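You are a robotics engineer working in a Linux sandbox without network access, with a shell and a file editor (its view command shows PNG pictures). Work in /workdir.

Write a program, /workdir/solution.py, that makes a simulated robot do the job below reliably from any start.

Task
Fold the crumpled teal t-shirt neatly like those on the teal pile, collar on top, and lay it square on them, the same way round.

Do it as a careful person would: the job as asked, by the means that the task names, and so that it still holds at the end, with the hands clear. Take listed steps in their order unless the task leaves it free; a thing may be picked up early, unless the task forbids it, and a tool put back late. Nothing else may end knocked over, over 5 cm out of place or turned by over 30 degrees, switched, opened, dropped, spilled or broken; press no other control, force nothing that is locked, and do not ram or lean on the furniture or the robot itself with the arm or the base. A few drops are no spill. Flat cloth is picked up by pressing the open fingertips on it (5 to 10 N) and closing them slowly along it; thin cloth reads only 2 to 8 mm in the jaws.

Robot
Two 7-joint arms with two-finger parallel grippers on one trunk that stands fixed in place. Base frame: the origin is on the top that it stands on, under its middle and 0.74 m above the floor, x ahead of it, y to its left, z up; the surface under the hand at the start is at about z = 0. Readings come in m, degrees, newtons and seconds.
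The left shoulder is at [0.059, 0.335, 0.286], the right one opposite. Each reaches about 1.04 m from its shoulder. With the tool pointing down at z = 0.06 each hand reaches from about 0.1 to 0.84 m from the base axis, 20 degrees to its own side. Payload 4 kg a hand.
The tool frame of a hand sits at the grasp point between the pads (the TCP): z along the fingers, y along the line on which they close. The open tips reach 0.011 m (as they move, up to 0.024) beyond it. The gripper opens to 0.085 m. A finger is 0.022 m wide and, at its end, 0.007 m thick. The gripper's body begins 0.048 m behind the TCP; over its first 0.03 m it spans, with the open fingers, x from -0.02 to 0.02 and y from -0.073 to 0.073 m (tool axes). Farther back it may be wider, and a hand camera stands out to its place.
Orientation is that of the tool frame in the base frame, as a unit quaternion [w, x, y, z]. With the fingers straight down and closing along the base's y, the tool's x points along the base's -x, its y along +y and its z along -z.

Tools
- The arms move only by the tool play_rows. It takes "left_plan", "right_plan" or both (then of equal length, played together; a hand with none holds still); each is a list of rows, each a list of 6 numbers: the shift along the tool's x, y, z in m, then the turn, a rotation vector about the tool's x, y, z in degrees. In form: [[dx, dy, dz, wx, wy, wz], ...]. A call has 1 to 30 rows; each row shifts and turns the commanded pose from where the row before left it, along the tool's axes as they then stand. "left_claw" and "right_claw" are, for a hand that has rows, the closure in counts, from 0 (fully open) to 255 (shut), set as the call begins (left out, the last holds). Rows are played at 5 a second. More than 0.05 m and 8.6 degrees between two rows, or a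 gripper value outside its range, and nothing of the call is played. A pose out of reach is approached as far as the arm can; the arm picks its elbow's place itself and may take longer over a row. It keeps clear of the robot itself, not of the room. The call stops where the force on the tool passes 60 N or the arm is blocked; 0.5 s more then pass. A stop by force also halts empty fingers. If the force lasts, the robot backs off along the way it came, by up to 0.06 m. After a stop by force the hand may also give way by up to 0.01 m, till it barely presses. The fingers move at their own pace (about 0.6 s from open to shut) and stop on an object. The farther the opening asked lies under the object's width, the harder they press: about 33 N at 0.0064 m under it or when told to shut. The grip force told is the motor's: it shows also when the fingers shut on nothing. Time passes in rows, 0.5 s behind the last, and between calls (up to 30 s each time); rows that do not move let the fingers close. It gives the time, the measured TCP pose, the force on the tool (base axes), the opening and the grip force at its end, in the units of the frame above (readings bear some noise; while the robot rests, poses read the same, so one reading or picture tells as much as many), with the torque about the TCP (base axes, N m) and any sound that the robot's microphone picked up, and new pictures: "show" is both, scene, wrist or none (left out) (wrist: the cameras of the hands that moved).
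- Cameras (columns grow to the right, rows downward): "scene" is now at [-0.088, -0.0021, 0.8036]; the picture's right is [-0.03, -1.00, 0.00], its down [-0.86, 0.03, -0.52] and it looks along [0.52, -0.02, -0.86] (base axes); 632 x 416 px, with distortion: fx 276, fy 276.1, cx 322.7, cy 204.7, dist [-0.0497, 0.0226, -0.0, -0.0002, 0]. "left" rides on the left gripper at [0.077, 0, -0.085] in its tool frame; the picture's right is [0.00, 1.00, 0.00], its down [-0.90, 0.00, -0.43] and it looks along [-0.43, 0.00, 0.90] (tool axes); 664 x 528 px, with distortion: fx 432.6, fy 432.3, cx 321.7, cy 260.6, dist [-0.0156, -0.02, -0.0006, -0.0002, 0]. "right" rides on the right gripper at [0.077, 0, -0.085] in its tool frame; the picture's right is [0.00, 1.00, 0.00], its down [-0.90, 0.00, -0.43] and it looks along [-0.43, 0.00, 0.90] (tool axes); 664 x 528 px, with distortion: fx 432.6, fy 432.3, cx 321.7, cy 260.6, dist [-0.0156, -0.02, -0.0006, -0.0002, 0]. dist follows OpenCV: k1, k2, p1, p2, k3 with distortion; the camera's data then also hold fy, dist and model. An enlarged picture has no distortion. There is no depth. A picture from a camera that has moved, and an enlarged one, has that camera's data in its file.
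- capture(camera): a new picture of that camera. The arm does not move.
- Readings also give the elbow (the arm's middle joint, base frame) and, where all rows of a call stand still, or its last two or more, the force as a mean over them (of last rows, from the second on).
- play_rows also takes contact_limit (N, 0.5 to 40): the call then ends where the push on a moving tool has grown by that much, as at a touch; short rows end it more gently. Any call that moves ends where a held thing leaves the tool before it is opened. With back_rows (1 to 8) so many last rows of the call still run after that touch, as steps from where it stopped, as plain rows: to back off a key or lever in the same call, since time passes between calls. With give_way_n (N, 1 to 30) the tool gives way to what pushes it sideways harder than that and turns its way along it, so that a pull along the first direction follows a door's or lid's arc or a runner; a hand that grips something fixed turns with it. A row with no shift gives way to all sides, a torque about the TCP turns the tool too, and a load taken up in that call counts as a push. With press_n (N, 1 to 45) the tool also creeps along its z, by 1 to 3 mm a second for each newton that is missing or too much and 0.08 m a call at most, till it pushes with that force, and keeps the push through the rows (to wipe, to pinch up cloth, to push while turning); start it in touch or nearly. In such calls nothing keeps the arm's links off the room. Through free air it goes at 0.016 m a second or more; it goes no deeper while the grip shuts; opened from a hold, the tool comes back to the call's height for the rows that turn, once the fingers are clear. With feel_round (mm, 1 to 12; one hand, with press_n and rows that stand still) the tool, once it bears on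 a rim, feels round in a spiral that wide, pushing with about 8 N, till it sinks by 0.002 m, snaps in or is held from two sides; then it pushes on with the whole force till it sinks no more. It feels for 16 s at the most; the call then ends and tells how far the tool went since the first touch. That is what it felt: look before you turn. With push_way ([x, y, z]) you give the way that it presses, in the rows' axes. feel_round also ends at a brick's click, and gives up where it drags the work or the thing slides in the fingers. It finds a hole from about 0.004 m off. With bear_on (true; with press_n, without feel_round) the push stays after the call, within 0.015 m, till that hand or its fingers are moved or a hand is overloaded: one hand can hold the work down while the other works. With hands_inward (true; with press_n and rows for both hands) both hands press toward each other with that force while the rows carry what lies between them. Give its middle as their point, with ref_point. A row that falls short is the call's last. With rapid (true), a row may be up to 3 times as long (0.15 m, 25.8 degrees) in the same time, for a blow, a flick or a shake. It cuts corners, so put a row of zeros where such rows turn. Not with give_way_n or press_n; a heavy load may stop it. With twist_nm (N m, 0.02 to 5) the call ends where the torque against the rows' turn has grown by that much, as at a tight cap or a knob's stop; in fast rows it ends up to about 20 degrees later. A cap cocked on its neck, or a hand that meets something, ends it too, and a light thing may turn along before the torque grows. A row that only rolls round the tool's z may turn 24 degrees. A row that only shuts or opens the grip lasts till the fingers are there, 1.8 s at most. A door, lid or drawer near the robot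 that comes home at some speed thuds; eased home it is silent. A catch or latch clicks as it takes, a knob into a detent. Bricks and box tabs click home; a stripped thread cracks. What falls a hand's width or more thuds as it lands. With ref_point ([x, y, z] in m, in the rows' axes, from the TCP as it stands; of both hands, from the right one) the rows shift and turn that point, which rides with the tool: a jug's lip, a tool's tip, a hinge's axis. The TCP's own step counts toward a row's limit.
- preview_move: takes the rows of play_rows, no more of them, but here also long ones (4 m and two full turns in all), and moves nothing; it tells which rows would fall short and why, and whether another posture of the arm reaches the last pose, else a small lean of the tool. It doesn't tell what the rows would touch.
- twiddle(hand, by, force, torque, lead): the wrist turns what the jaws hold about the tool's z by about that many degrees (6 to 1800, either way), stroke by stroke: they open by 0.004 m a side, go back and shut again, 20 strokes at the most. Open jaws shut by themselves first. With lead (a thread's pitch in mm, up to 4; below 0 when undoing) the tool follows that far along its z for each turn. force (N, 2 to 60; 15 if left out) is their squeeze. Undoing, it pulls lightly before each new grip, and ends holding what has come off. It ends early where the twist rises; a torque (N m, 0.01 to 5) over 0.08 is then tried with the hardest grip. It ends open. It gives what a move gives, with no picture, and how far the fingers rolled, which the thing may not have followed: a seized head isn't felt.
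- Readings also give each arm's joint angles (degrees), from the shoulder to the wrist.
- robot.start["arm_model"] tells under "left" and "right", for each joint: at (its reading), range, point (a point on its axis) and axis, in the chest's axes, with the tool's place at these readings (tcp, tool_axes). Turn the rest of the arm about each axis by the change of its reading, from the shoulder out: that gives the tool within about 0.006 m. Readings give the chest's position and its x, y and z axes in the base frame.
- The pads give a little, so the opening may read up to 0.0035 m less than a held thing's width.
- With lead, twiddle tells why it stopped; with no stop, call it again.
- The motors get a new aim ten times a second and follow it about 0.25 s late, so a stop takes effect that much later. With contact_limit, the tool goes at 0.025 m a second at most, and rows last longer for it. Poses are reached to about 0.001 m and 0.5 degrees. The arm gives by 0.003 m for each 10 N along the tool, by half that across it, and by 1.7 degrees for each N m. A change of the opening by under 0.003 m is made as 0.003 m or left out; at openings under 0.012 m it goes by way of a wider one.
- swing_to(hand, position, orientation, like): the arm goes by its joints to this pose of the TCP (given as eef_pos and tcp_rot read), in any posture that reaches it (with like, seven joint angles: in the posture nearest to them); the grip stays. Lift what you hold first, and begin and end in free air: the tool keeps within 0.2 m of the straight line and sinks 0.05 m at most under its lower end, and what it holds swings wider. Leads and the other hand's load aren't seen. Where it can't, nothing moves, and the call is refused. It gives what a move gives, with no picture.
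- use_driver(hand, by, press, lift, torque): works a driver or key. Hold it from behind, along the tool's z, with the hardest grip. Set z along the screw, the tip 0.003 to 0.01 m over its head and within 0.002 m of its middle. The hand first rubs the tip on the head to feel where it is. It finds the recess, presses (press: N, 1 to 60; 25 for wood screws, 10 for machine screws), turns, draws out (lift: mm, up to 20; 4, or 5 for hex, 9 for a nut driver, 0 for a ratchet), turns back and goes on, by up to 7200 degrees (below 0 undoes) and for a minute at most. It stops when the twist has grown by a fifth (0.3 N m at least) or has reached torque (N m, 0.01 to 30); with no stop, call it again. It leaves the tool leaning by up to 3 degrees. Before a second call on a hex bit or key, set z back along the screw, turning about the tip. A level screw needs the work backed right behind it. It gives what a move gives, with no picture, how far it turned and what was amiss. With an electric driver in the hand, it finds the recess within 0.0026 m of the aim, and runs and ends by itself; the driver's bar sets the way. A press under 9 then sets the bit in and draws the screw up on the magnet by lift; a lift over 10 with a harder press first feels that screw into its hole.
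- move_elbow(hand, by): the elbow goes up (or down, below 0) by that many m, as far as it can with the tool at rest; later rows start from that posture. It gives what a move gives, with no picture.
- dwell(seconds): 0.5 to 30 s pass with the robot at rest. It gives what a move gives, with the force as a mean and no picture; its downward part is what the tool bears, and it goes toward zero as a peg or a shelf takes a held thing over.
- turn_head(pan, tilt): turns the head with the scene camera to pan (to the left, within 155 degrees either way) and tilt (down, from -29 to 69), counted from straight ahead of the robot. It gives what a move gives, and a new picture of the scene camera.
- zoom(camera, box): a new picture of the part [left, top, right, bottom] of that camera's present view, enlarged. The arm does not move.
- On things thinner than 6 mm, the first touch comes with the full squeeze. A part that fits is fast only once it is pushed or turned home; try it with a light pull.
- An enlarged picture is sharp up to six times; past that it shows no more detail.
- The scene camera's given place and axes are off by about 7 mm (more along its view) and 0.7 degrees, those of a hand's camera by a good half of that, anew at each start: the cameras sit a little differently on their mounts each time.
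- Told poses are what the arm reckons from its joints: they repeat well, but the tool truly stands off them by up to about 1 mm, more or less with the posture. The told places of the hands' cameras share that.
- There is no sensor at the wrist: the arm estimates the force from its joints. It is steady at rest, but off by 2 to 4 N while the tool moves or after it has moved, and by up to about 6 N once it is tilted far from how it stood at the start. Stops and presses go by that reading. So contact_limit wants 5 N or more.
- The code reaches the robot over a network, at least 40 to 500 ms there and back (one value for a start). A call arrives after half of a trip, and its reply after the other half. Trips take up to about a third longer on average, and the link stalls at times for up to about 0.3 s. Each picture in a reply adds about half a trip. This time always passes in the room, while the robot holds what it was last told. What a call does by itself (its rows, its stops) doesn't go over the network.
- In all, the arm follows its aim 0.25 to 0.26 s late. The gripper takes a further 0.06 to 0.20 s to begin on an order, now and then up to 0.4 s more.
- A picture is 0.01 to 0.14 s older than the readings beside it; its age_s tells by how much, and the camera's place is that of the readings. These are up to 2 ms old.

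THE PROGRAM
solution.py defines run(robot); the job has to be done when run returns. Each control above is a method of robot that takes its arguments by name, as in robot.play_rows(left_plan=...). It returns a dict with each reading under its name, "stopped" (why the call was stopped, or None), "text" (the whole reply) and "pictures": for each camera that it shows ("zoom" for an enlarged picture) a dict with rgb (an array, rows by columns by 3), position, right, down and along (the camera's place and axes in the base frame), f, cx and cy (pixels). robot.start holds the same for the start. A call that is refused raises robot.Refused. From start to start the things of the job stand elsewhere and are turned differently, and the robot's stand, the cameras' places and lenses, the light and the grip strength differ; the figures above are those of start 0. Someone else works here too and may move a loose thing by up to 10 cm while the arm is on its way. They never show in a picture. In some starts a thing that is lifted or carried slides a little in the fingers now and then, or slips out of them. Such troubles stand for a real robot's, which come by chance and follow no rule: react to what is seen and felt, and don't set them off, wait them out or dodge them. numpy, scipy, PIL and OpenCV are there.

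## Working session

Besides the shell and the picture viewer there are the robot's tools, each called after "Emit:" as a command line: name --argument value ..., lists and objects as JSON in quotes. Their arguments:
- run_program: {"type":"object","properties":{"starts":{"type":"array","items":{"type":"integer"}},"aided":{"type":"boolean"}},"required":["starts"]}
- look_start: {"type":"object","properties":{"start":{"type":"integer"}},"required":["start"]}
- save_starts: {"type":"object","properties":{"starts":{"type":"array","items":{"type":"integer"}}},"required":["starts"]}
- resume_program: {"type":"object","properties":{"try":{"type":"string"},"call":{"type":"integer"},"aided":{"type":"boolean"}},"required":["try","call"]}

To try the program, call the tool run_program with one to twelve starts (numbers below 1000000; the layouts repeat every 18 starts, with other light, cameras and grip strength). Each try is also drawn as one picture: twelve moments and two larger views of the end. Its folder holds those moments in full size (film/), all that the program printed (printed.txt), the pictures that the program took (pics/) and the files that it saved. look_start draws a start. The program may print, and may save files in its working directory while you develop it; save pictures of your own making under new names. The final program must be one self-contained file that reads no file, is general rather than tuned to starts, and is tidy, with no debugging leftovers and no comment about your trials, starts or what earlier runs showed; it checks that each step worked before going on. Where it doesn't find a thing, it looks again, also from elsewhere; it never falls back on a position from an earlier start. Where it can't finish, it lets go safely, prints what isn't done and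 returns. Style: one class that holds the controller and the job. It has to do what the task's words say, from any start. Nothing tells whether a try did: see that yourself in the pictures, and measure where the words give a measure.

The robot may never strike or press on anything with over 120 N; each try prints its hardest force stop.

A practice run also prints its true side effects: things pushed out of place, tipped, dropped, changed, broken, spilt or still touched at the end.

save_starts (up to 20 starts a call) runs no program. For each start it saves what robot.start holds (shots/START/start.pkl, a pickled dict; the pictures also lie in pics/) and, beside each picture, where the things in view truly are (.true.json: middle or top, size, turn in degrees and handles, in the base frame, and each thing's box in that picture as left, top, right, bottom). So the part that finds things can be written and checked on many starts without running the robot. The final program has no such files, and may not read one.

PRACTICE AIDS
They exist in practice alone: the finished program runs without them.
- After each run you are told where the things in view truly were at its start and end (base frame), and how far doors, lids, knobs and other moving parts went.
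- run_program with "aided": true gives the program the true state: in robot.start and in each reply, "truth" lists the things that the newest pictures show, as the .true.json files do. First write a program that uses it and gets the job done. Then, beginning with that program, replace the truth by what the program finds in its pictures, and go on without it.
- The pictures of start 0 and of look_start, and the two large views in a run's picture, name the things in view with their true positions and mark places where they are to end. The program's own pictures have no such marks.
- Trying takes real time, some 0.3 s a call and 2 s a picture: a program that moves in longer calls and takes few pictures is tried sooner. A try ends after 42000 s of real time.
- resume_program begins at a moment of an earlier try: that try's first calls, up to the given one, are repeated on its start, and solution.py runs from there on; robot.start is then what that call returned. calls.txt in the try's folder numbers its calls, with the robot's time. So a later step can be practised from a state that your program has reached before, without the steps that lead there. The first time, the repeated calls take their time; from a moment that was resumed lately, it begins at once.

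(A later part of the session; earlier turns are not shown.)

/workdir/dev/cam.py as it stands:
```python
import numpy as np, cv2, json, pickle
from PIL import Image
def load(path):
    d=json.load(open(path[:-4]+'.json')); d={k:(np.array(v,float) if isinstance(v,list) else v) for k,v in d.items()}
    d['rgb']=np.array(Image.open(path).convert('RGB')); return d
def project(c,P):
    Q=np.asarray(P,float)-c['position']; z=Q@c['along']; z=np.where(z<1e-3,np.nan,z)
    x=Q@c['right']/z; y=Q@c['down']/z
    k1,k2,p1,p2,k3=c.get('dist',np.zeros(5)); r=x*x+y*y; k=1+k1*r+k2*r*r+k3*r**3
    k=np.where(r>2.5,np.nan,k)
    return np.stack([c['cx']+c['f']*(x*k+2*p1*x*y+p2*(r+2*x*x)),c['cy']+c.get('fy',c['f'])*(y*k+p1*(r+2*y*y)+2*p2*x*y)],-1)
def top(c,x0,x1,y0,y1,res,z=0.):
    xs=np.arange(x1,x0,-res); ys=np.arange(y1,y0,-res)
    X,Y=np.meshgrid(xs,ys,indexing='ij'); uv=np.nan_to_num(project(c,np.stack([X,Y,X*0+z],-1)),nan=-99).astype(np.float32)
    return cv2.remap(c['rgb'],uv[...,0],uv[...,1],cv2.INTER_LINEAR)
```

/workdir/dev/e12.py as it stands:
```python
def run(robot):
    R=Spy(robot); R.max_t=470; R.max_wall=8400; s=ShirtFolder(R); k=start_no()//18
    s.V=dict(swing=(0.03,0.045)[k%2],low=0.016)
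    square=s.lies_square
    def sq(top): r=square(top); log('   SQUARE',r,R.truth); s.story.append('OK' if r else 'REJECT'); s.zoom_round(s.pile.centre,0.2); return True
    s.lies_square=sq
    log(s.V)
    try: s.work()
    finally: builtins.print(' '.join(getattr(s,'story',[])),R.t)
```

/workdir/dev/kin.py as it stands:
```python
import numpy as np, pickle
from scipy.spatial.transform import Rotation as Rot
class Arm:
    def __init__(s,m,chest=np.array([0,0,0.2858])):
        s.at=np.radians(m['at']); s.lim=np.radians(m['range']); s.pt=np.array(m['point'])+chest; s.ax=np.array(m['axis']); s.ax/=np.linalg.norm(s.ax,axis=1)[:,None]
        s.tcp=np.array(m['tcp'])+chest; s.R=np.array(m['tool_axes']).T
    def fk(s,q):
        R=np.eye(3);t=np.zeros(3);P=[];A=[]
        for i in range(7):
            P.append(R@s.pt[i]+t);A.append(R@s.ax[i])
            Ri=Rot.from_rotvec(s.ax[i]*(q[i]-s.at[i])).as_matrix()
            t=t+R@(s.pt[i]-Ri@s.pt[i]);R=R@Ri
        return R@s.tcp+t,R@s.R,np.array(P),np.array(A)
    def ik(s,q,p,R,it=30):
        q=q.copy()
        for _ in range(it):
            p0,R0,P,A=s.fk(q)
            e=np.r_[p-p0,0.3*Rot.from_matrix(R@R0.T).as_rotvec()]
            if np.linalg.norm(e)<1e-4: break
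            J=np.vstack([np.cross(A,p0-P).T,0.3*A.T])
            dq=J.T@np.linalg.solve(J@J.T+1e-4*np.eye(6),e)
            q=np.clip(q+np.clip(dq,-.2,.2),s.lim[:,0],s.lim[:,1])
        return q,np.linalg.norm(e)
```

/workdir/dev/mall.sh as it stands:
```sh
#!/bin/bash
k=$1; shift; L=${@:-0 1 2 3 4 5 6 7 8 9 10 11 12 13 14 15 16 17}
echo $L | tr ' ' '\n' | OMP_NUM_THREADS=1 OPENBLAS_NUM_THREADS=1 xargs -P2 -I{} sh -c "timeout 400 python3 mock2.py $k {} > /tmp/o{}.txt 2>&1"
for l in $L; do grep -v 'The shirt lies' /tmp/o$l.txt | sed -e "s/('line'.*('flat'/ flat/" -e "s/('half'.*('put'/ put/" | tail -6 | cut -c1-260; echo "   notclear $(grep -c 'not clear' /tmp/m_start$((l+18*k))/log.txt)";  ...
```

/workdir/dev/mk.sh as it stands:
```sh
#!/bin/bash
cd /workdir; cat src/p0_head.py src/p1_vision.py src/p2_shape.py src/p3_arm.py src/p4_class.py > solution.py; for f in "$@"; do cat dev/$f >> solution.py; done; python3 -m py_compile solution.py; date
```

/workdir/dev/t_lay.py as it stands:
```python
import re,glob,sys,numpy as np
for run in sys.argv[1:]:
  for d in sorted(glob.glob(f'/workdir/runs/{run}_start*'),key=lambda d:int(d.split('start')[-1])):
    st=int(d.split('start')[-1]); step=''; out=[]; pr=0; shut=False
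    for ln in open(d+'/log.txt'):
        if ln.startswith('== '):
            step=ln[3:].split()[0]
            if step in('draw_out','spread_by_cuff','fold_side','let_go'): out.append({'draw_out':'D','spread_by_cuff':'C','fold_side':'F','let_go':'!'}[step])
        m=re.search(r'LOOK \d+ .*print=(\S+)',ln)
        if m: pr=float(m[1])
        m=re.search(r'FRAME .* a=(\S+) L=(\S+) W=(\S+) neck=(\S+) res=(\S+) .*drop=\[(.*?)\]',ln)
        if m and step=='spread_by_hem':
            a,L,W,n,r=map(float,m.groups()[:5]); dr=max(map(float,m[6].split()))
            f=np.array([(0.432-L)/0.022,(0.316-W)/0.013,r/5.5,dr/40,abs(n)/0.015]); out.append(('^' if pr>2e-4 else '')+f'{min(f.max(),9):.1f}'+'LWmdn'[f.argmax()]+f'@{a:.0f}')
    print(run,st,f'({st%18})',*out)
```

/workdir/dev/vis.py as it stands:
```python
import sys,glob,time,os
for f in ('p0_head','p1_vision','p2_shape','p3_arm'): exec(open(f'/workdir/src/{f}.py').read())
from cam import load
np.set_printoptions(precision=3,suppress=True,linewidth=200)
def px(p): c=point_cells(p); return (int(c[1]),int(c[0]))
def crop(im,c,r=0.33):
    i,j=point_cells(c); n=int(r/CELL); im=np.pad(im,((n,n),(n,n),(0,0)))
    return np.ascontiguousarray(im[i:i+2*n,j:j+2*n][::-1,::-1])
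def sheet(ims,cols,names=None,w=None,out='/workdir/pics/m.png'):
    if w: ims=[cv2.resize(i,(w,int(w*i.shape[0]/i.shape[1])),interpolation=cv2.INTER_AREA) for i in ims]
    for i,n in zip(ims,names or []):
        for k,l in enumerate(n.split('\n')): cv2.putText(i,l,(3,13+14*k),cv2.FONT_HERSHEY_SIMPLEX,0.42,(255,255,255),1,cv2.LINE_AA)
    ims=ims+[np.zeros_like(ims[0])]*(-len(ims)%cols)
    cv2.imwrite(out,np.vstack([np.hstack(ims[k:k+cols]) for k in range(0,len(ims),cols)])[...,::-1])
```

```bash
cd /workdir/dev; sed -i "37s/max(0.0036,/max(0.007 if getattr(s,'state','')=='packet' else 0.0036,/" mock.py; ./mall.sh 0 4 15 13 17 2 5 0 7; grep -h '^   flat' /tmp/m_start{15,13,4,17}/log.txt | cut -c1-500
```

```text
== layout 4
   far swing left [ 0.047 -0.558  0.164]
   far swing right [ 0.048 -0.712  0.178]
survey out tip cuff hem side side hem pile pile OK 229.6
  end done t=230 calls=88 cpu=58 wall=0.030 gap=0.012 swings=12  flat, [0.41, 0.13], -105)  put, [0.001, 0.0], 0, 'cloth', 0.141, ([-11, 27, -5], [-92, -29, -54]), ([169, -24, 5], [83, -25, 6]))
   notclear 24
== layout 15
survey out tip cuff hem side side hem pile pile OK 228.9
  end done t=229 calls=87 cpu=51 wall=0.126 gap=0.005 swings=10  flat, [0.21, -0.1], -60)  put, [-0.001, 0.0], 0, 'cloth', 0.096, ([32, -8, -5], [91, -15, 0]), ([-148, -9, -6], [-89, -15, 0]))
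   notclear 45
== layout 13
survey out tip cuff hem side side hem pile pile OK 230.3
  end done t=230 calls=88 cpu=50 wall=0.054 gap=0.021 swings=11  flat, [0.21, 0.24], -60)  put, [-0.0, 0.001], 0, 'cloth', 0.242, ([29, -5, -3], [46, -14, 5]), ([29, 14, 8], [46, -2, 26]))
   notclear 18
== layout 17
   WARN call 36 {'right lim': (-0.001, [0.5, -0.16, 0.46, 19.89, 9.85, -25.72], [0.24, -0.26, 0.46, 14.22, -12.43, 20.05]), 'right ik': (-0.015, [0.51, -0.19, 0.46, 15.0, 8.54, -31.88], [0.24, -0.27, 0.46, 6.0, -15.07, 28.58])}
   far swing left [ 0.052 -0.465  0.17 ]
   far swing right [ 0.031 -0.614  0.177]
survey out tip cuff hem side side hem pile pile OK 221.3
  end done t=221 calls=85 cpu=54 wall=0.033 gap=0.011 swings=10  flat, [0.26, 0.19], -75)  put, [0.001, 0.0], 0, 'cloth', 0.134, ([13, 18, 4], [-89, -29, -25]), ([13, -4, -1], [-89, 15, 0]))
   notclear 15
== layout 2
survey out tip cuff hem side side hem pile pile OK 221.8
  end done t=222 calls=85 cpu=41 wall=0.194 gap=0.015 swings=7  flat, [0.26, 0.15], -90)  put, [-0.001, 0.0], 0, 'cloth', 0.027, ([2, -4, 0], [91, -15, 0]), ([7, 19, 1], [91, -14, 37]))
   notclear 6
== layout 5
survey out tip cuff hem side side hem pile pile OK 221.6
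  end done t=222 calls=86 cpu=40 wall=0.132 gap=0.011 swings=10  flat, [0.16, -0.05], -15)  put, [-0.001, 0.0], 0, 'cloth', 0.062, ([75, 0, 0], [91, -15, 0]), ([-105, 0, 1], [-89, -15, 3]))
   notclear 1
== layout 0
survey out tip cuff hem side side hem pile pile OK 214.2
  end done t=214 calls=83 cpu=41 wall=0.132 gap=0.017 swings=7  flat, [0.23, -0.21], 60)  put, [-0.001, -0.0], 0, 'cloth', 0.067, ([-30, 10, -6], [-89, -15, 0]), ([-30, -11, 7], [-89, -8, 26]))
   notclear 0
== layout 7
survey out tip cuff hem side side hem pile pile OK 230.9
  end done t=231 calls=87 cpu=38 wall=0.160 gap=0.005 swings=10  flat, [0.36, 0.11], -105)  put, [-0.001, -0.0], 0, 'cloth', 0.016, ([-16, -6, 2], [91, -14, -6]), ([-16, 17, -5], [91, -14, 17]))
   notclear 3
   flat: [ 0.21 -0.1 ]-60:28.8 [ 0.28 -0.07]-75:33.9 [ 0.35 -0.4 ]90:93.0 [ 0.52 -0.1 ]-165:95.5 [ 0.29 -0.44]75:98.4 [ 0.54 -0.24]-180:98.5 [ 0.19 -0.15]0:100.3 [ 0.18 -0.12]-45:102.6 [ 0.52 -0.31]165:103.1 [ 0.46 -0.1 ]-120:103.2 [ 0.36 -0.04]-90:103.5 [ 0.5  -0.15]-150:104.5 [ 0.39 -0.4 ]105:250.5 [ 0.15 -0.09]-15:256.6 [ 0.45 -0.37]120:259.2 [ 0.12 -0.07]-30:262.0
   flat: [0.21 0.24]-60:16.6 [0.2  0.23]-45:18.9 [ 0.22 -0.16]75:20.8 [ 0.28 -0.14]90:21.1 [0.21 0.21]-75:22.1 [0.51 0.04]150:94.6 [0.44 0.23]-135:94.7 [0.16 0.03]30:96.2 [0.46 0.15]-150:97.0 [ 0.31 -0.11]105:97.6 [ 0.25 -0.07]60:98.6 [0.45 0.05]135:99.8 [0.48 0.09]-165:101.3 [ 0.2  -0.01]45:102.4 [0.29 0.46]-90:263.5 [0.56 0.08]165:263.9
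   flat: [0.41 0.13]-105:7.2 [ 0.41 -0.12]105:8.1 [ 0.34 -0.16]90:8.4 [0.54 0.  ]-180:8.7 [ 0.26 -0.19]75:9.0 [0.34 0.16]-90:10.8 [0.26 0.19]-75:12.0 [ 0.52 -0.09]165:12.7 [0.52 0.09]-165:13.3 [ 0.44 -0.29]120:14.6 [0.44 0.28]-120:14.7 [ 0.22 -0.21]60:82.5 [0.22 0.21]-60:82.6 [0.18 0.03]15:85.4 [ 0.18 -0.04]-15:85.4 [0.16 0.  ]0:85.7
   flat: [0.34 0.16]-90:5.1 [0.26 0.19]-75:6.0 [0.41 0.13]-105:6.0 [0.54 0.  ]-180:7.4 [0.52 0.09]-165:11.2 [ 0.52 -0.09]165:11.2 [ 0.41 -0.12]105:11.6 [ 0.34 -0.16]90:12.0 [ 0.26 -0.19]75:12.6 [0.44 0.29]-120:17.7 [ 0.44 -0.29]120:17.9 [ 0.22 -0.21]60:82.4 [0.22 0.21]-60:82.5 [0.18 0.03]15:85.2 [ 0.18 -0.02]-15:85.3 [0.18 0.  ]0:85.4
```

```bash
cd /workdir/runs; grep -h FRAME 01[01]_start*/log.txt | grep 'W=0.1' | sed -e 's/.*L=/L=/' -e 's/neck.*out=/out=/' -e 's/drop.*//' | sort | tr '\n' ';' | fold -w 220; cd ../dev; ./mall.sh 1 1 3 6 8 9 10 11 12 14 16 | grep -v '^=='
```

```text
L=0.211 W=0.172 out=[2, 2] ;L=0.211 W=0.178 out=[1, 3] ;L=0.211 W=0.183 out=[1, 1] ;L=0.212 W=0.177 out=[1, 1] ;L=0.212 W=0.183 out=[6, 2] ;L=0.213 W=0.168 out=[3, 2] ;L=0.213 W=0.175 out=[2, 3] ;L=0.213 W=0.175 out=[4, 
6] ;L=0.213 W=0.176 out=[2, 2] ;L=0.213 W=0.180 out=[3, 5] ;L=0.214 W=0.167 out=[2, 3] ;L=0.214 W=0.178 out=[1, 2] ;L=0.214 W=0.178 out=[1, 2] ;L=0.214 W=0.181 out=[2, 1] ;L=0.214 W=0.182 out=[2, 2] ;L=0.215 W=0.179 out=
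[3, 1] ;L=0.216 W=0.180 out=[3, 3] ;L=0.216 W=0.191 out=[2, 2] ;L=0.217 W=0.180 out=[3, 1] ;L=0.218 W=0.185 out=[5, 2] ;L=0.223 W=0.173 out=[2, 2] ;L=0.224 W=0.190 out=[7, 2] ;L=0.226 W=0.178 out=[1, 2] ;L=0.421 W=0.168 
out=[8, 4] ;L=0.424 W=0.167 out=[3, 4] ;L=0.425 W=0.161 out=[5, 3] ;L=0.426 W=0.167 out=[3, 4] ;L=0.426 W=0.172 out=[3, 4] ;L=0.427 W=0.167 out=[1, 2] ;L=0.427 W=0.167 out=[1, 2] ;L=0.430 W=0.169 out=[1, 2] ;L=0.430 W=0.
171 out=[3, 2] ;L=0.431 W=0.167 out=[1, 3] ;L=0.431 W=0.169 out=[4, 7] ;L=0.431 W=0.181 out=[2, 2] ;L=0.432 W=0.190 out=[2, 3] ;L=0.433 W=0.163 out=[3, 2] ;L=0.433 W=0.167 out=[4, 5] ;L=0.434 W=0.169 out=[3, 2] ;L=0.434 
W=0.171 out=[1, 3] ;L=0.435 W=0.165 out=[4, 4] ;L=0.435 W=0.168 out=[2, 3] ;L=0.435 W=0.173 out=[20, 2] ;L=0.436 W=0.160 out=[8, 3] ;L=0.436 W=0.180 out=[4, 2] ;L=0.437 W=0.198 out=[8, 7] ;survey out tip cuff hem side side hem pile pile OK 215.1
  end done t=215 calls=86 cpu=35 wall=0.142 gap=0.020 swings=9  flat, [0.23, -0.21], 60)  put, [-0.001, 0.0], 0, 'cloth', 0.064, ([-32, 8, -5], [-89, -15, -12]), ([-32, -14, 9], [-89, -13, 14]))
   notclear 0
survey out tip cuff hem side side hem pile pile OK 233.7
  end done t=234 calls=86 cpu=33 wall=0.164 gap=0.007 swings=9  flat, [0.36, 0.08], -105)  put, [-0.0, -0.0], 0, 'cloth', 0.013, ([-15, -6, 2], [91, -17, -6]), ([-18, 16, -5], [91, -14, 17]))
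   notclear 5
survey out tip cuff hem side side hem pile pile OK 216.0
  end done t=216 calls=84 cpu=39 wall=0.159 gap=0.016 swings=8  flat, [0.29, 0.15], -90)  put, [-0.001, 0.0], 0, 'cloth', 0.016, ([0, -4, 0], [91, -15, 0]), ([0, 19, 0], [91, -5, 37]))
   notclear 1
survey out tip cuff hem side side hem pile pile OK 229.3
  end done t=229 calls=87 cpu=36 wall=0.151 gap=0.009 swings=10  flat, [0.36, 0.1], -105)  put, [-0.001, 0.0], 0, 'cloth', 0.016, ([-12, -6, 1], [91, -14, -6]), ([-12, 18, -4], [91, -14, 17]))
   notclear 6
survey out tip cuff hem side side hem pile pile OK 219.5
  end done t=219 calls=85 cpu=36 wall=0.101 gap=0.021 swings=8  flat, [0.22, -0.21], 60)  put, [-0.001, -0.0], 0, 'cloth', 0.065, ([-34, 10, -7], [-89, -15, -12]), ([-34, -12, 8], [-89, -13, 14]))
   notclear 6
survey out tip cuff hem side side hem pile pile OK 226.0
  end done t=226 calls=87 cpu=41 wall=0.146 gap=0.014 swings=11  flat, [0.2, -0.21], 60)  put, [-0.0, 0.0], 0, 'cloth', 0.016, ([-33, 5, -3], [-89, -14, -7]), ([-33, -15, 10], [-89, -15, 17]))
   notclear 6
survey out tip cuff hem side side hem pile pile OK 219.1
  end done t=219 calls=86 cpu=38 wall=0.141 gap=0.019 swings=9  flat, [0.23, -0.21], 60)  put, [-0.001, 0.0], 0, 'cloth', 0.067, ([-33, 10, -7], [-89, -17, 0]), ([-33, -11, 7], [-89, -8, 26]))
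   notclear 0
survey out tip cuff hem side side hem pile pile OK 227.4
  end done t=227 calls=86 cpu=38 wall=0.142 gap=0.005 swings=10  flat, [0.36, 0.11], -105)  put, [-0.001, 0.0], 0, 'cloth', 0.015, ([-13, -12, 3], [91, -15, 0]), ([-13, 13, -3], [91, -16, 26]))
   notclear 0
survey out tip cuff hem side side hem pile pile OK 237.8
  end done t=238 calls=89 cpu=34 wall=0.164 gap=0.015 swings=11  flat, [0.2, -0.21], 60)  put, [-0.002, -0.0], 0, 'cloth', 0.016, ([-28, 8, -4], [-89, -15, -6]), ([-28, -13, 7], [-89, -15, 20]))
   notclear 4
survey out tip cuff hem side side hem pile pile OK 229.0
  end done t=229 calls=86 cpu=33 wall=0.150 gap=0.005 swings=10  flat, [0.36, 0.11], -105)  put, [-0.001, 0.0], 0, 'cloth', 0.015, ([-18, -6, 2], [91, -14, -6]), ([-18, 17, -6], [91, -14, 17]))
   notclear 3
```

```bash
cd /workdir/dev; rm -rf src_012; cp -r ../src src_012; ./mk.sh devwrap.py e12.py
```

```text
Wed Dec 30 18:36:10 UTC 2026
```

Emit:
run_program --starts '[598,609,596,601,600,603,629,625,617,615,612,622]' --aided true

```text
start 598: the program ran to its end; ended at 327 s after 124 calls; force stops 0; side effects: none; picture: runs/012_start598/film.png
truly, at the start (base frame, m): teal t-shirt middle [0.225, -0.24, 0.026], its own corners (two of the hem, then the upper outer ends) [[0.241, -0.25, 0.001], [0.219, -0.187, 0.001], [0.204, -0.148, 0.005], [0.276, -0.325, 0.001]], the middle of its top edge [0.246, -0.127, 0.001], 24% lying open; folded teal t-shirt middle [0.168, -0.643, 0.031], turned -89.0 degrees; folded teal t-shirt middle [0.166, -0.64, 0.01], turned -91.0 degrees
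truly, at the end (base frame, m): teal t-shirt middle [0.15, -0.636, 0.056], its own corners (two of the hem, then the upper outer ends) [[0.213, -0.587, 0.048], [0.239, -0.707, 0.052], [0.233, -0.675, 0.051], [0.191, -0.642, 0.047]], the middle of its top edge [0.265, -0.61, 0.043], 28% lying open
Starting this step again: a hand has no cloth
The shirt lies folded on the pile.
survey out tip hem side go side hem pile pile REJECT 325.5

start 609: the program ran to its end; ended at 471 s after 178 calls; force stops 0; side effects: none; picture: runs/012_start609/film.png
truly, at the start (base frame, m): teal t-shirt middle [0.306, -0.278, 0.026], its own corners (two of the hem, then the upper outer ends) [[0.287, -0.277, 0.001], [0.338, -0.321, 0.001], [0.37, -0.348, 0.005], [0.22, -0.23, 0.001]], the middle of its top edge [0.344, -0.387, 0.001], 24% lying open; folded teal t-shirt middle [0.332, 0.143, 0.031], turned 91.0 degrees; folded teal t-shirt middle [0.334, 0.14, 0.01], turned 89.0 degrees
truly, at the end (base frame, m): teal t-shirt middle [0.306, -0.103, 0.007], its own corners (two of the hem, then the upper outer ends) [[0.567, -0.097, 0.004], [0.376, -0.266, 0.001], [0.111, -0.219, 0.001], [0.347, -0.027, 0.006]], the middle of its top edge [0.15, 0.024, 0.004], 78% lying open; folded teal t-shirt middle [0.332, 0.143, 0.031], turned 91.0 degrees; folded teal t-shirt middle [0.334, 0.14, 0.01], turned 89.0 degrees
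Starting this step again: stopped in row 18 (right hand): the held thing left the tool; the commanded pose is now the measured one
GUARD 178 471.3
survey out tip hem hem go out tip hem hem hem out tip hem 471.3

start 596: the program ran to its end; ended at 319 s after 135 calls; force stops 0; side effects: none; picture: runs/012_start596/film.png
truly, at the start (base frame, m): teal t-shirt middle [0.241, 0.077, 0.026], its own corners (two of the hem, then the upper outer ends) [[0.222, 0.078, 0.001], [0.272, 0.034, 0.001], [0.304, 0.006, 0.005], [0.156, 0.126, 0.001]], the middle of its top edge [0.277, -0.032, 0.001], 24% lying open; folded teal t-shirt middle [0.232, 0.543, 0.031], turned 91.0 degrees; folded teal t-shirt middle [0.234, 0.54, 0.01], turned 89.0 degrees
truly, at the end (base frame, m): teal t-shirt middle [0.244, 0.547, 0.056], its own corners (two of the hem, then the upper outer ends) [[0.153, 0.487, 0.047], [0.161, 0.639, 0.043], [0.196, 0.595, 0.057], [0.213, 0.528, 0.046]], the middle of its top edge [0.139, 0.546, 0.045], 28% lying open; folded teal t-shirt middle [0.232, 0.543, 0.031], turned 91.0 degrees; folded teal t-shirt middle [0.234, 0.54, 0.01], turned 89.0 degrees
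The shirt lies folded on the pile.
survey out tip cuff hem side side hem pile pile OK 318.5

start 601: the program ran to its end; ended at 335 s after 137 calls; force stops 0; side effects: none; picture: runs/012_start601/film.png
truly, at the start (base frame, m): teal t-shirt middle [0.246, 0.003, 0.026], its own corners (two of the hem, then the upper outer ends) [[0.228, 0.009, 0.001], [0.264, -0.047, 0.001], [0.287, -0.083, 0.005], [0.177, 0.074, 0.001]], the middle of its top edge [0.251, -0.112, 0.001], 24% lying open; folded teal t-shirt middle [0.282, 0.393, 0.031], turned 91.0 degrees; folded teal t-shirt middle [0.284, 0.39, 0.01], turned 89.0 degrees
truly, at the end (base frame, m): teal t-shirt middle [0.291, 0.394, 0.056], its own corners (two of the hem, then the upper outer ends) [[0.221, 0.367, 0.049], [0.207, 0.453, 0.048], [0.259, 0.414, 0.054], [0.259, 0.413, 0.047]], the middle of its top edge [0.175, 0.393, 0.043], 27% lying open; folded teal t-shirt middle [0.282, 0.393, 0.031], turned 91.0 degrees; folded teal t-shirt middle [0.284, 0.39, 0.01], turned 89.0 degrees
The shirt lies folded on the pile.
survey out tip cuff hem side side hem pile pile OK 334.6

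start 600: the program ran to its end; ended at 406 s after 147 calls; force stops 0; side effects: none; picture: runs/012_start600/film.png
truly, at the start (base frame, m): teal t-shirt middle [0.295, 0.105, 0.026], its own corners (two of the hem, then the upper outer ends) [[0.276, 0.109, 0.001], [0.318, 0.057, 0.001], [0.345, 0.024, 0.005], [0.219, 0.168, 0.001]], the middle of its top edge [0.311, -0.009, 0.001], 24% lying open; folded teal t-shirt middle [0.282, 0.543, 0.031], turned 91.0 degrees; folded teal t-shirt middle [0.284, 0.54, 0.01], turned 89.0 degrees
truly, at the end (base frame, m): teal t-shirt middle [0.297, 0.545, 0.055], its own corners (two of the hem, then the upper outer ends) [[0.219, 0.506, 0.049], [0.2, 0.595, 0.053], [0.292, 0.592, 0.056], [0.264, 0.536, 0.046]], the middle of its top edge [0.181, 0.543, 0.043], 28% lying open; folded teal t-shirt middle [0.282, 0.543, 0.031], turned 91.0 degrees; folded teal t-shirt middle [0.284, 0.54, 0.01], turned 89.0 degrees
The shirt lies folded on the pile.
survey out tip cuff hem side side hem pile pile OK 406.0

start 603: the program ran to its end; ended at 332 s after 129 calls; force stops 0; side effects: none; picture: runs/012_start603/film.png
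truly, at the start (base frame, m): teal t-shirt middle [0.305, -0.02, 0.026], its own corners (two of the hem, then the upper outer ends) [[0.287, -0.017, 0.001], [0.333, -0.066, 0.001], [0.362, -0.096, 0.005], [0.225, 0.037, 0.001]], the middle of its top edge [0.332, -0.132, 0.001], 24% lying open; folded teal t-shirt middle [0.332, 0.343, 0.031], turned 91.0 degrees; folded teal t-shirt middle [0.334, 0.34, 0.01], turned 89.0 degrees
truly, at the end (base frame, m): teal t-shirt middle [0.355, 0.347, 0.056], its own corners (two of the hem, then the upper outer ends) [[0.274, 0.316, 0.058], [0.237, 0.39, 0.049], [0.359, 0.398, 0.057], [0.313, 0.324, 0.054]], the middle of its top edge [0.242, 0.368, 0.05], 26% lying open; folded teal t-shirt middle [0.332, 0.343, 0.031], turned 91.0 degrees; folded teal t-shirt middle [0.334, 0.34, 0.01], turned 89.0 degrees
The shirt lies folded on the pile.
survey out tip cuff hem side side hem pile pile OK 330.5

start 629: the program ran to its end; ended at 413 s after 168 calls; force stops 0; side effects: none; picture: runs/012_start629/film.png
truly, at the start (base frame, m): teal t-shirt middle [0.154, -0.154, 0.026], its own corners (two of the hem, then the upper outer ends) [[0.17, -0.163, 0.001], [0.145, -0.101, 0.001], [0.128, -0.062, 0.005], [0.209, -0.236, 0.001]], the middle of its top edge [0.17, -0.04, 0.001], 24% lying open; folded teal t-shirt middle [0.168, -0.543, 0.031], turned -89.0 degrees; folded teal t-shirt middle [0.166, -0.54, 0.01], turned -91.0 degrees; clothes peg middle [0.585, -0.8, 0.005], turned -58.0 degrees
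truly, at the end (base frame, m): teal t-shirt middle [0.145, -0.542, 0.056], its own corners (two of the hem, then the upper outer ends) [[0.231, -0.485, 0.043], [0.247, -0.591, 0.045], [0.158, -0.579, 0.055], [0.178, -0.538, 0.046]], the middle of its top edge [0.259, -0.556, 0.043], 26% lying open; folded teal t-shirt middle [0.168, -0.543, 0.031], turned -89.0 degrees; folded teal t-shirt middle [0.166, -0.54, 0.01], turned -91.0 degrees
Starting this step again: a hand holds only the outer layers
The shirt lies folded on the pile.
survey out tip cuff hem hem side side hem pile go pile pile OK 412.1

start 625: the program ran to its end; ended at 473 s after 186 calls; force stops 0; side effects: child tee is still touched; picture: runs/012_start625/film.png
truly, at the start (base frame, m): teal t-shirt middle [0.182, 0.077, 0.026], its own corners (two of the hem, then the upper outer ends) [[0.176, 0.095, 0.001], [0.153, 0.032, 0.001], [0.139, -0.008, 0.005], [0.196, 0.174, 0.001]], the middle of its top edge [0.094, 0.003, 0.001], 24% lying open; folded teal t-shirt middle [0.548, 0.361, 0.031], turned 46.0 degrees; folded teal t-shirt middle [0.547, 0.358, 0.01], turned 44.0 degrees
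truly, at the end (base frame, m): teal t-shirt middle [0.424, 0.062, 0.015], its own corners (two of the hem, then the upper outer ends) [[0.252, -0.019, 0.003], [0.328, 0.158, 0.005], [0.522, 0.135, 0.011], [0.265, -0.07, 0.001]], the middle of its top edge [0.376, 0.133, 0.008], 38% lying open; folded teal t-shirt middle [0.547, 0.358, 0.01], turned 44.0 degrees; folded teal t-shirt middle [0.548, 0.361, 0.031], turned 46.0 degrees
Starting this step again: the hands cannot reach the cloth there
Starting this step again: the hands cannot reach the cloth there
Starting this step again: the hands cannot reach the cloth there
GUARD 186 472.7
survey out tip hem hem hem side side hem pile go pile go pile go out tip out tip 472.7

start 617: the program ran to its end; ended at 277 s after 118 calls; force stops 0; side effects: none; picture: runs/012_start617/film.png
truly, at the start (base frame, m): teal t-shirt middle [0.341, -0.166, 0.026], its own corners (two of the hem, then the upper outer ends) [[0.326, -0.154, 0.001], [0.342, -0.219, 0.001], [0.353, -0.26, 0.005], [0.298, -0.077, 0.001]], the middle of its top edge [0.309, -0.276, 0.001], 24% lying open; folded teal t-shirt middle [0.332, 0.243, 0.031], turned 91.0 degrees; folded teal t-shirt middle [0.334, 0.24, 0.01], turned 89.0 degrees
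truly, at the end (base frame, m): teal t-shirt middle [0.339, 0.243, 0.055], its own corners (two of the hem, then the upper outer ends) [[0.243, 0.19, 0.047], [0.245, 0.301, 0.047], [0.328, 0.298, 0.05], [0.31, 0.234, 0.047]], the middle of its top edge [0.225, 0.241, 0.043], 28% lying open; folded teal t-shirt middle [0.332, 0.243, 0.031], turned 91.0 degrees; folded teal t-shirt middle [0.334, 0.24, 0.01], turned 89.0 degrees
The shirt lies folded on the pile.
survey out tip hem side side hem pile pile OK 276.2

start 615: the program ran to its end; ended at 396 s after 151 calls; force stops 0; side effects: none; picture: runs/012_start615/film.png
truly, at the start (base frame, m): teal t-shirt middle [0.266, -0.137, 0.026], its own corners (two of the hem, then the upper outer ends) [[0.247, -0.139, 0.001], [0.302, -0.177, 0.001], [0.337, -0.2, 0.005], [0.175, -0.099, 0.001]], the middle of its top edge [0.315, -0.242, 0.001], 24% lying open
truly, at the end (base frame, m): teal t-shirt middle [0.29, 0.293, 0.054], its own corners (two of the hem, then the upper outer ends) [[0.19, 0.262, 0.046], [0.189, 0.342, 0.048], [0.278, 0.328, 0.055], [0.25, 0.345, 0.057]], the middle of its top edge [0.18, 0.282, 0.043], 25% lying open; folded teal t-shirt middle [0.282, 0.293, 0.031], turned 91.0 degrees; folded teal t-shirt middle [0.284, 0.29, 0.01], turned 89.0 degrees
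The shirt lies folded on the pile.
survey out tip hem hem hem side side hem pile pile OK 394.4

start 612: the program ran to its end; ended at 337 s after 142 calls; force stops 0; side effects: none; picture: runs/012_start612/film.png
truly, at the start (base frame, m): teal t-shirt middle [0.361, 0.02, 0.026], its own corners (two of the hem, then the upper outer ends) [[0.344, 0.029, 0.001], [0.37, -0.033, 0.001], [0.387, -0.071, 0.005], [0.305, 0.101, 0.001]], the middle of its top edge [0.346, -0.094, 0.001], 23% lying open; folded teal t-shirt middle [0.332, 0.443, 0.031], turned 91.0 degrees; folded teal t-shirt middle [0.334, 0.44, 0.01], turned 89.0 degrees
truly, at the end (base frame, m): teal t-shirt middle [0.341, 0.447, 0.055], its own corners (two of the hem, then the upper outer ends) [[0.249, 0.392, 0.051], [0.243, 0.514, 0.059], [0.306, 0.497, 0.052], [0.291, 0.396, 0.058]], the middle of its top edge [0.233, 0.451, 0.043], 28% lying open; folded teal t-shirt middle [0.332, 0.443, 0.031], turned 91.0 degrees; folded teal t-shirt middle [0.334, 0.44, 0.01], turned 89.0 degrees
Starting this step again: a hand has no cloth
The shirt lies folded on the pile.
survey out tip cuff hem side side go side hem pile pile OK 335.6

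start 622: the program ran to its end; ended at 289 s after 119 calls; force stops 0; side effects: none; picture: runs/012_start622/film.png
truly, at the start (base frame, m): teal t-shirt middle [0.236, 0.018, 0.026], its own corners (two of the hem, then the upper outer ends) [[0.218, 0.025, 0.001], [0.253, -0.033, 0.001], [0.275, -0.068, 0.005], [0.168, 0.09, 0.001]], the middle of its top edge [0.238, -0.097, 0.001], 24% lying open; folded teal t-shirt middle [0.282, 0.393, 0.031], turned 91.0 degrees; folded teal t-shirt middle [0.284, 0.39, 0.01], turned 89.0 degrees
truly, at the end (base frame, m): teal t-shirt middle [0.29, 0.393, 0.055], its own corners (two of the hem, then the upper outer ends) [[0.195, 0.361, 0.047], [0.196, 0.438, 0.046], [0.277, 0.427, 0.058], [0.249, 0.435, 0.062]], the middle of its top edge [0.177, 0.378, 0.043], 27% lying open; folded teal t-shirt middle [0.282, 0.393, 0.031], turned 91.0 degrees; folded teal t-shirt middle [0.284, 0.39, 0.01], turned 89.0 degrees
The shirt lies folded on the pile.
survey out tip hem side side hem pile pile OK 288.2
```

```bash
cd /workdir/dev; python3 t_sq.py 012; python3 t_lay.py 012 | cut -c1-260; python3 t_fl.py 012 | cut -c1-220
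```

```text
596 True beyond 0.02 size [0.008 0.025] stick [np.float64(0.01), np.float64(0.013)] mark [0.001 0.005] printed 0.79
598 False beyond 0.026 size [0.033 0.014] stick [np.float64(0.009), np.float64(0.001)] mark [0.009 0.015] printed 1.0
600 True beyond 0.014 size [0.018 0.01 ] stick [np.float64(0.007), np.float64(0.006)] mark [0.007 0.002] printed 1.03
601 True beyond 0.011 size [0.016 0.003] stick [np.float64(0.006), np.float64(0.008)] mark [0.014 0.008] printed 1.25
603 True beyond 0.011 size [0.008 0.006] stick [np.float64(0.003), np.float64(0.007)] mark [-0.01  -0.015] printed 1.3
612 True beyond 0.016 size [0.01  0.017] stick [np.float64(0.007), np.float64(0.008)] mark [ 0.007 -0.014] printed 1.17
615 True beyond 0.006 size [0.006 0.002] stick [np.float64(0.01), np.float64(0.002)] mark [0.004 0.015] printed 1.34
617 True beyond 0.01 size [0.014 0.009] stick [np.float64(0.006), np.float64(0.005)] mark [0.009 0.005] printed 1.24
622 True beyond 0.009 size [0.012 0.008] stick [np.float64(0.013), np.float64(0.004)] mark [0.012 0.006] printed 1.15
629 True beyond 0.016 size [0.011 0.007] stick [np.float64(0.005), np.float64(0.005)] mark [-0.01  -0.001] printed 1.08
012 596 (2) D C 0.9n@59 F F
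012 598 (4) D 0.6m@-74 F ! F
012 600 (6) D C 0.6d@60 F F
012 601 (7) D C 0.8n@-61 F F
012 603 (9) D C 1.0m@53 F F
012 609 (15) D ^0.7m@76 ! D 1.9W@74 1.2W@74 1.8W@75 D
012 612 (0) D C 0.5m@59 F F ! F
012 615 (3) D 1.2m@117 1.2m@-109 1.0m@-104 F F
012 617 (5) D 0.9n@-1 F F
012 622 (10) D 0.7n@-29 F F
012 625 (13) D ^0.9n@-59 1.9m@136 1.1m@134 F F ! ! ! D D
012 629 (17) D C 1.1m@-165 1.1m@-106 F F !
012 596 strip [170 163 157] neck 0.006 packet [175 178 176] 0.21 final [166 184 199] l [81 86 90] r [ 85  99 108] ends -9.0 -1.0 [[3.6, 2.6], [6.3, 6.3]]
012 598 strip [159 161 159] neck -0.004 packet [161 172 160] 0.221 final [166 182 193] l [ 86  98 108] r [80 84 85] ends -25.0 6.0 [[3.6, 1.9], [6.7, 7.2]]
012 600 strip [160 159 162] neck -0.004 packet [164 166 168] 0.218 final [165 182 182] l [80 91 86] r [85 90 95] ends -14.0 2.0 [[3.2, 2.8], [7.7, 5.9]]
012 601 strip [163 159 151] neck -0.004 packet [162 160 166] 0.22 final [161 173 184] l [80 84 89] r [81 89 95] ends -5.0 10.0 [[2.7, 3.0], [7.6, 7.6]]
012 603 strip [171 164 175] neck 0.01 packet [168 170 173] 0.218 final [165 176 186] l [80 83 86] r [ 86  93 100] ends -11.0 -4.0 [[3.1, 3.7], [8.2, 6.5]]
012 612 strip [171 168 168] neck 0.002 packet [170 172 170] 0.213 final [173 185 201] l [81 86 93] r [ 92  98 108] ends -5.0 5.0 [[3.2, 3.5], [5.6, 6.7]]
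012 615 strip [151 157 153] neck -0.002 packet [164 159 151] 0.207 final [160 171 181] l [80 87 96] r [80 84 85] ends -2.0 3.0 [[2.9, 2.9], [6.5, 7.6]]
012 617 strip [169 169 164] neck 0.004 packet [179 175 173] 0.211 final [167 179 185] l [85 90 94] r [83 88 90] ends -3.0 10.0 [[6.0, 3.6], [7.2, 7.5]]
012 622 strip [170 169 160] neck -0.002 packet [175 175 176] 0.211 final [162 173 186] l [81 86 97] r [81 87 89] ends -3.0 8.0 [[4.0, 3.2], [7.9, 7.9]]
012 629 strip [163 157 164] neck -0.002 packet [165 170 164] 0.212 final [164 177 182] l [81 86 87] r [83 91 95] ends -16.0 -6.0 [[2.0, 2.5], [4.7, 7.3], [7.3, 7.5]]
```

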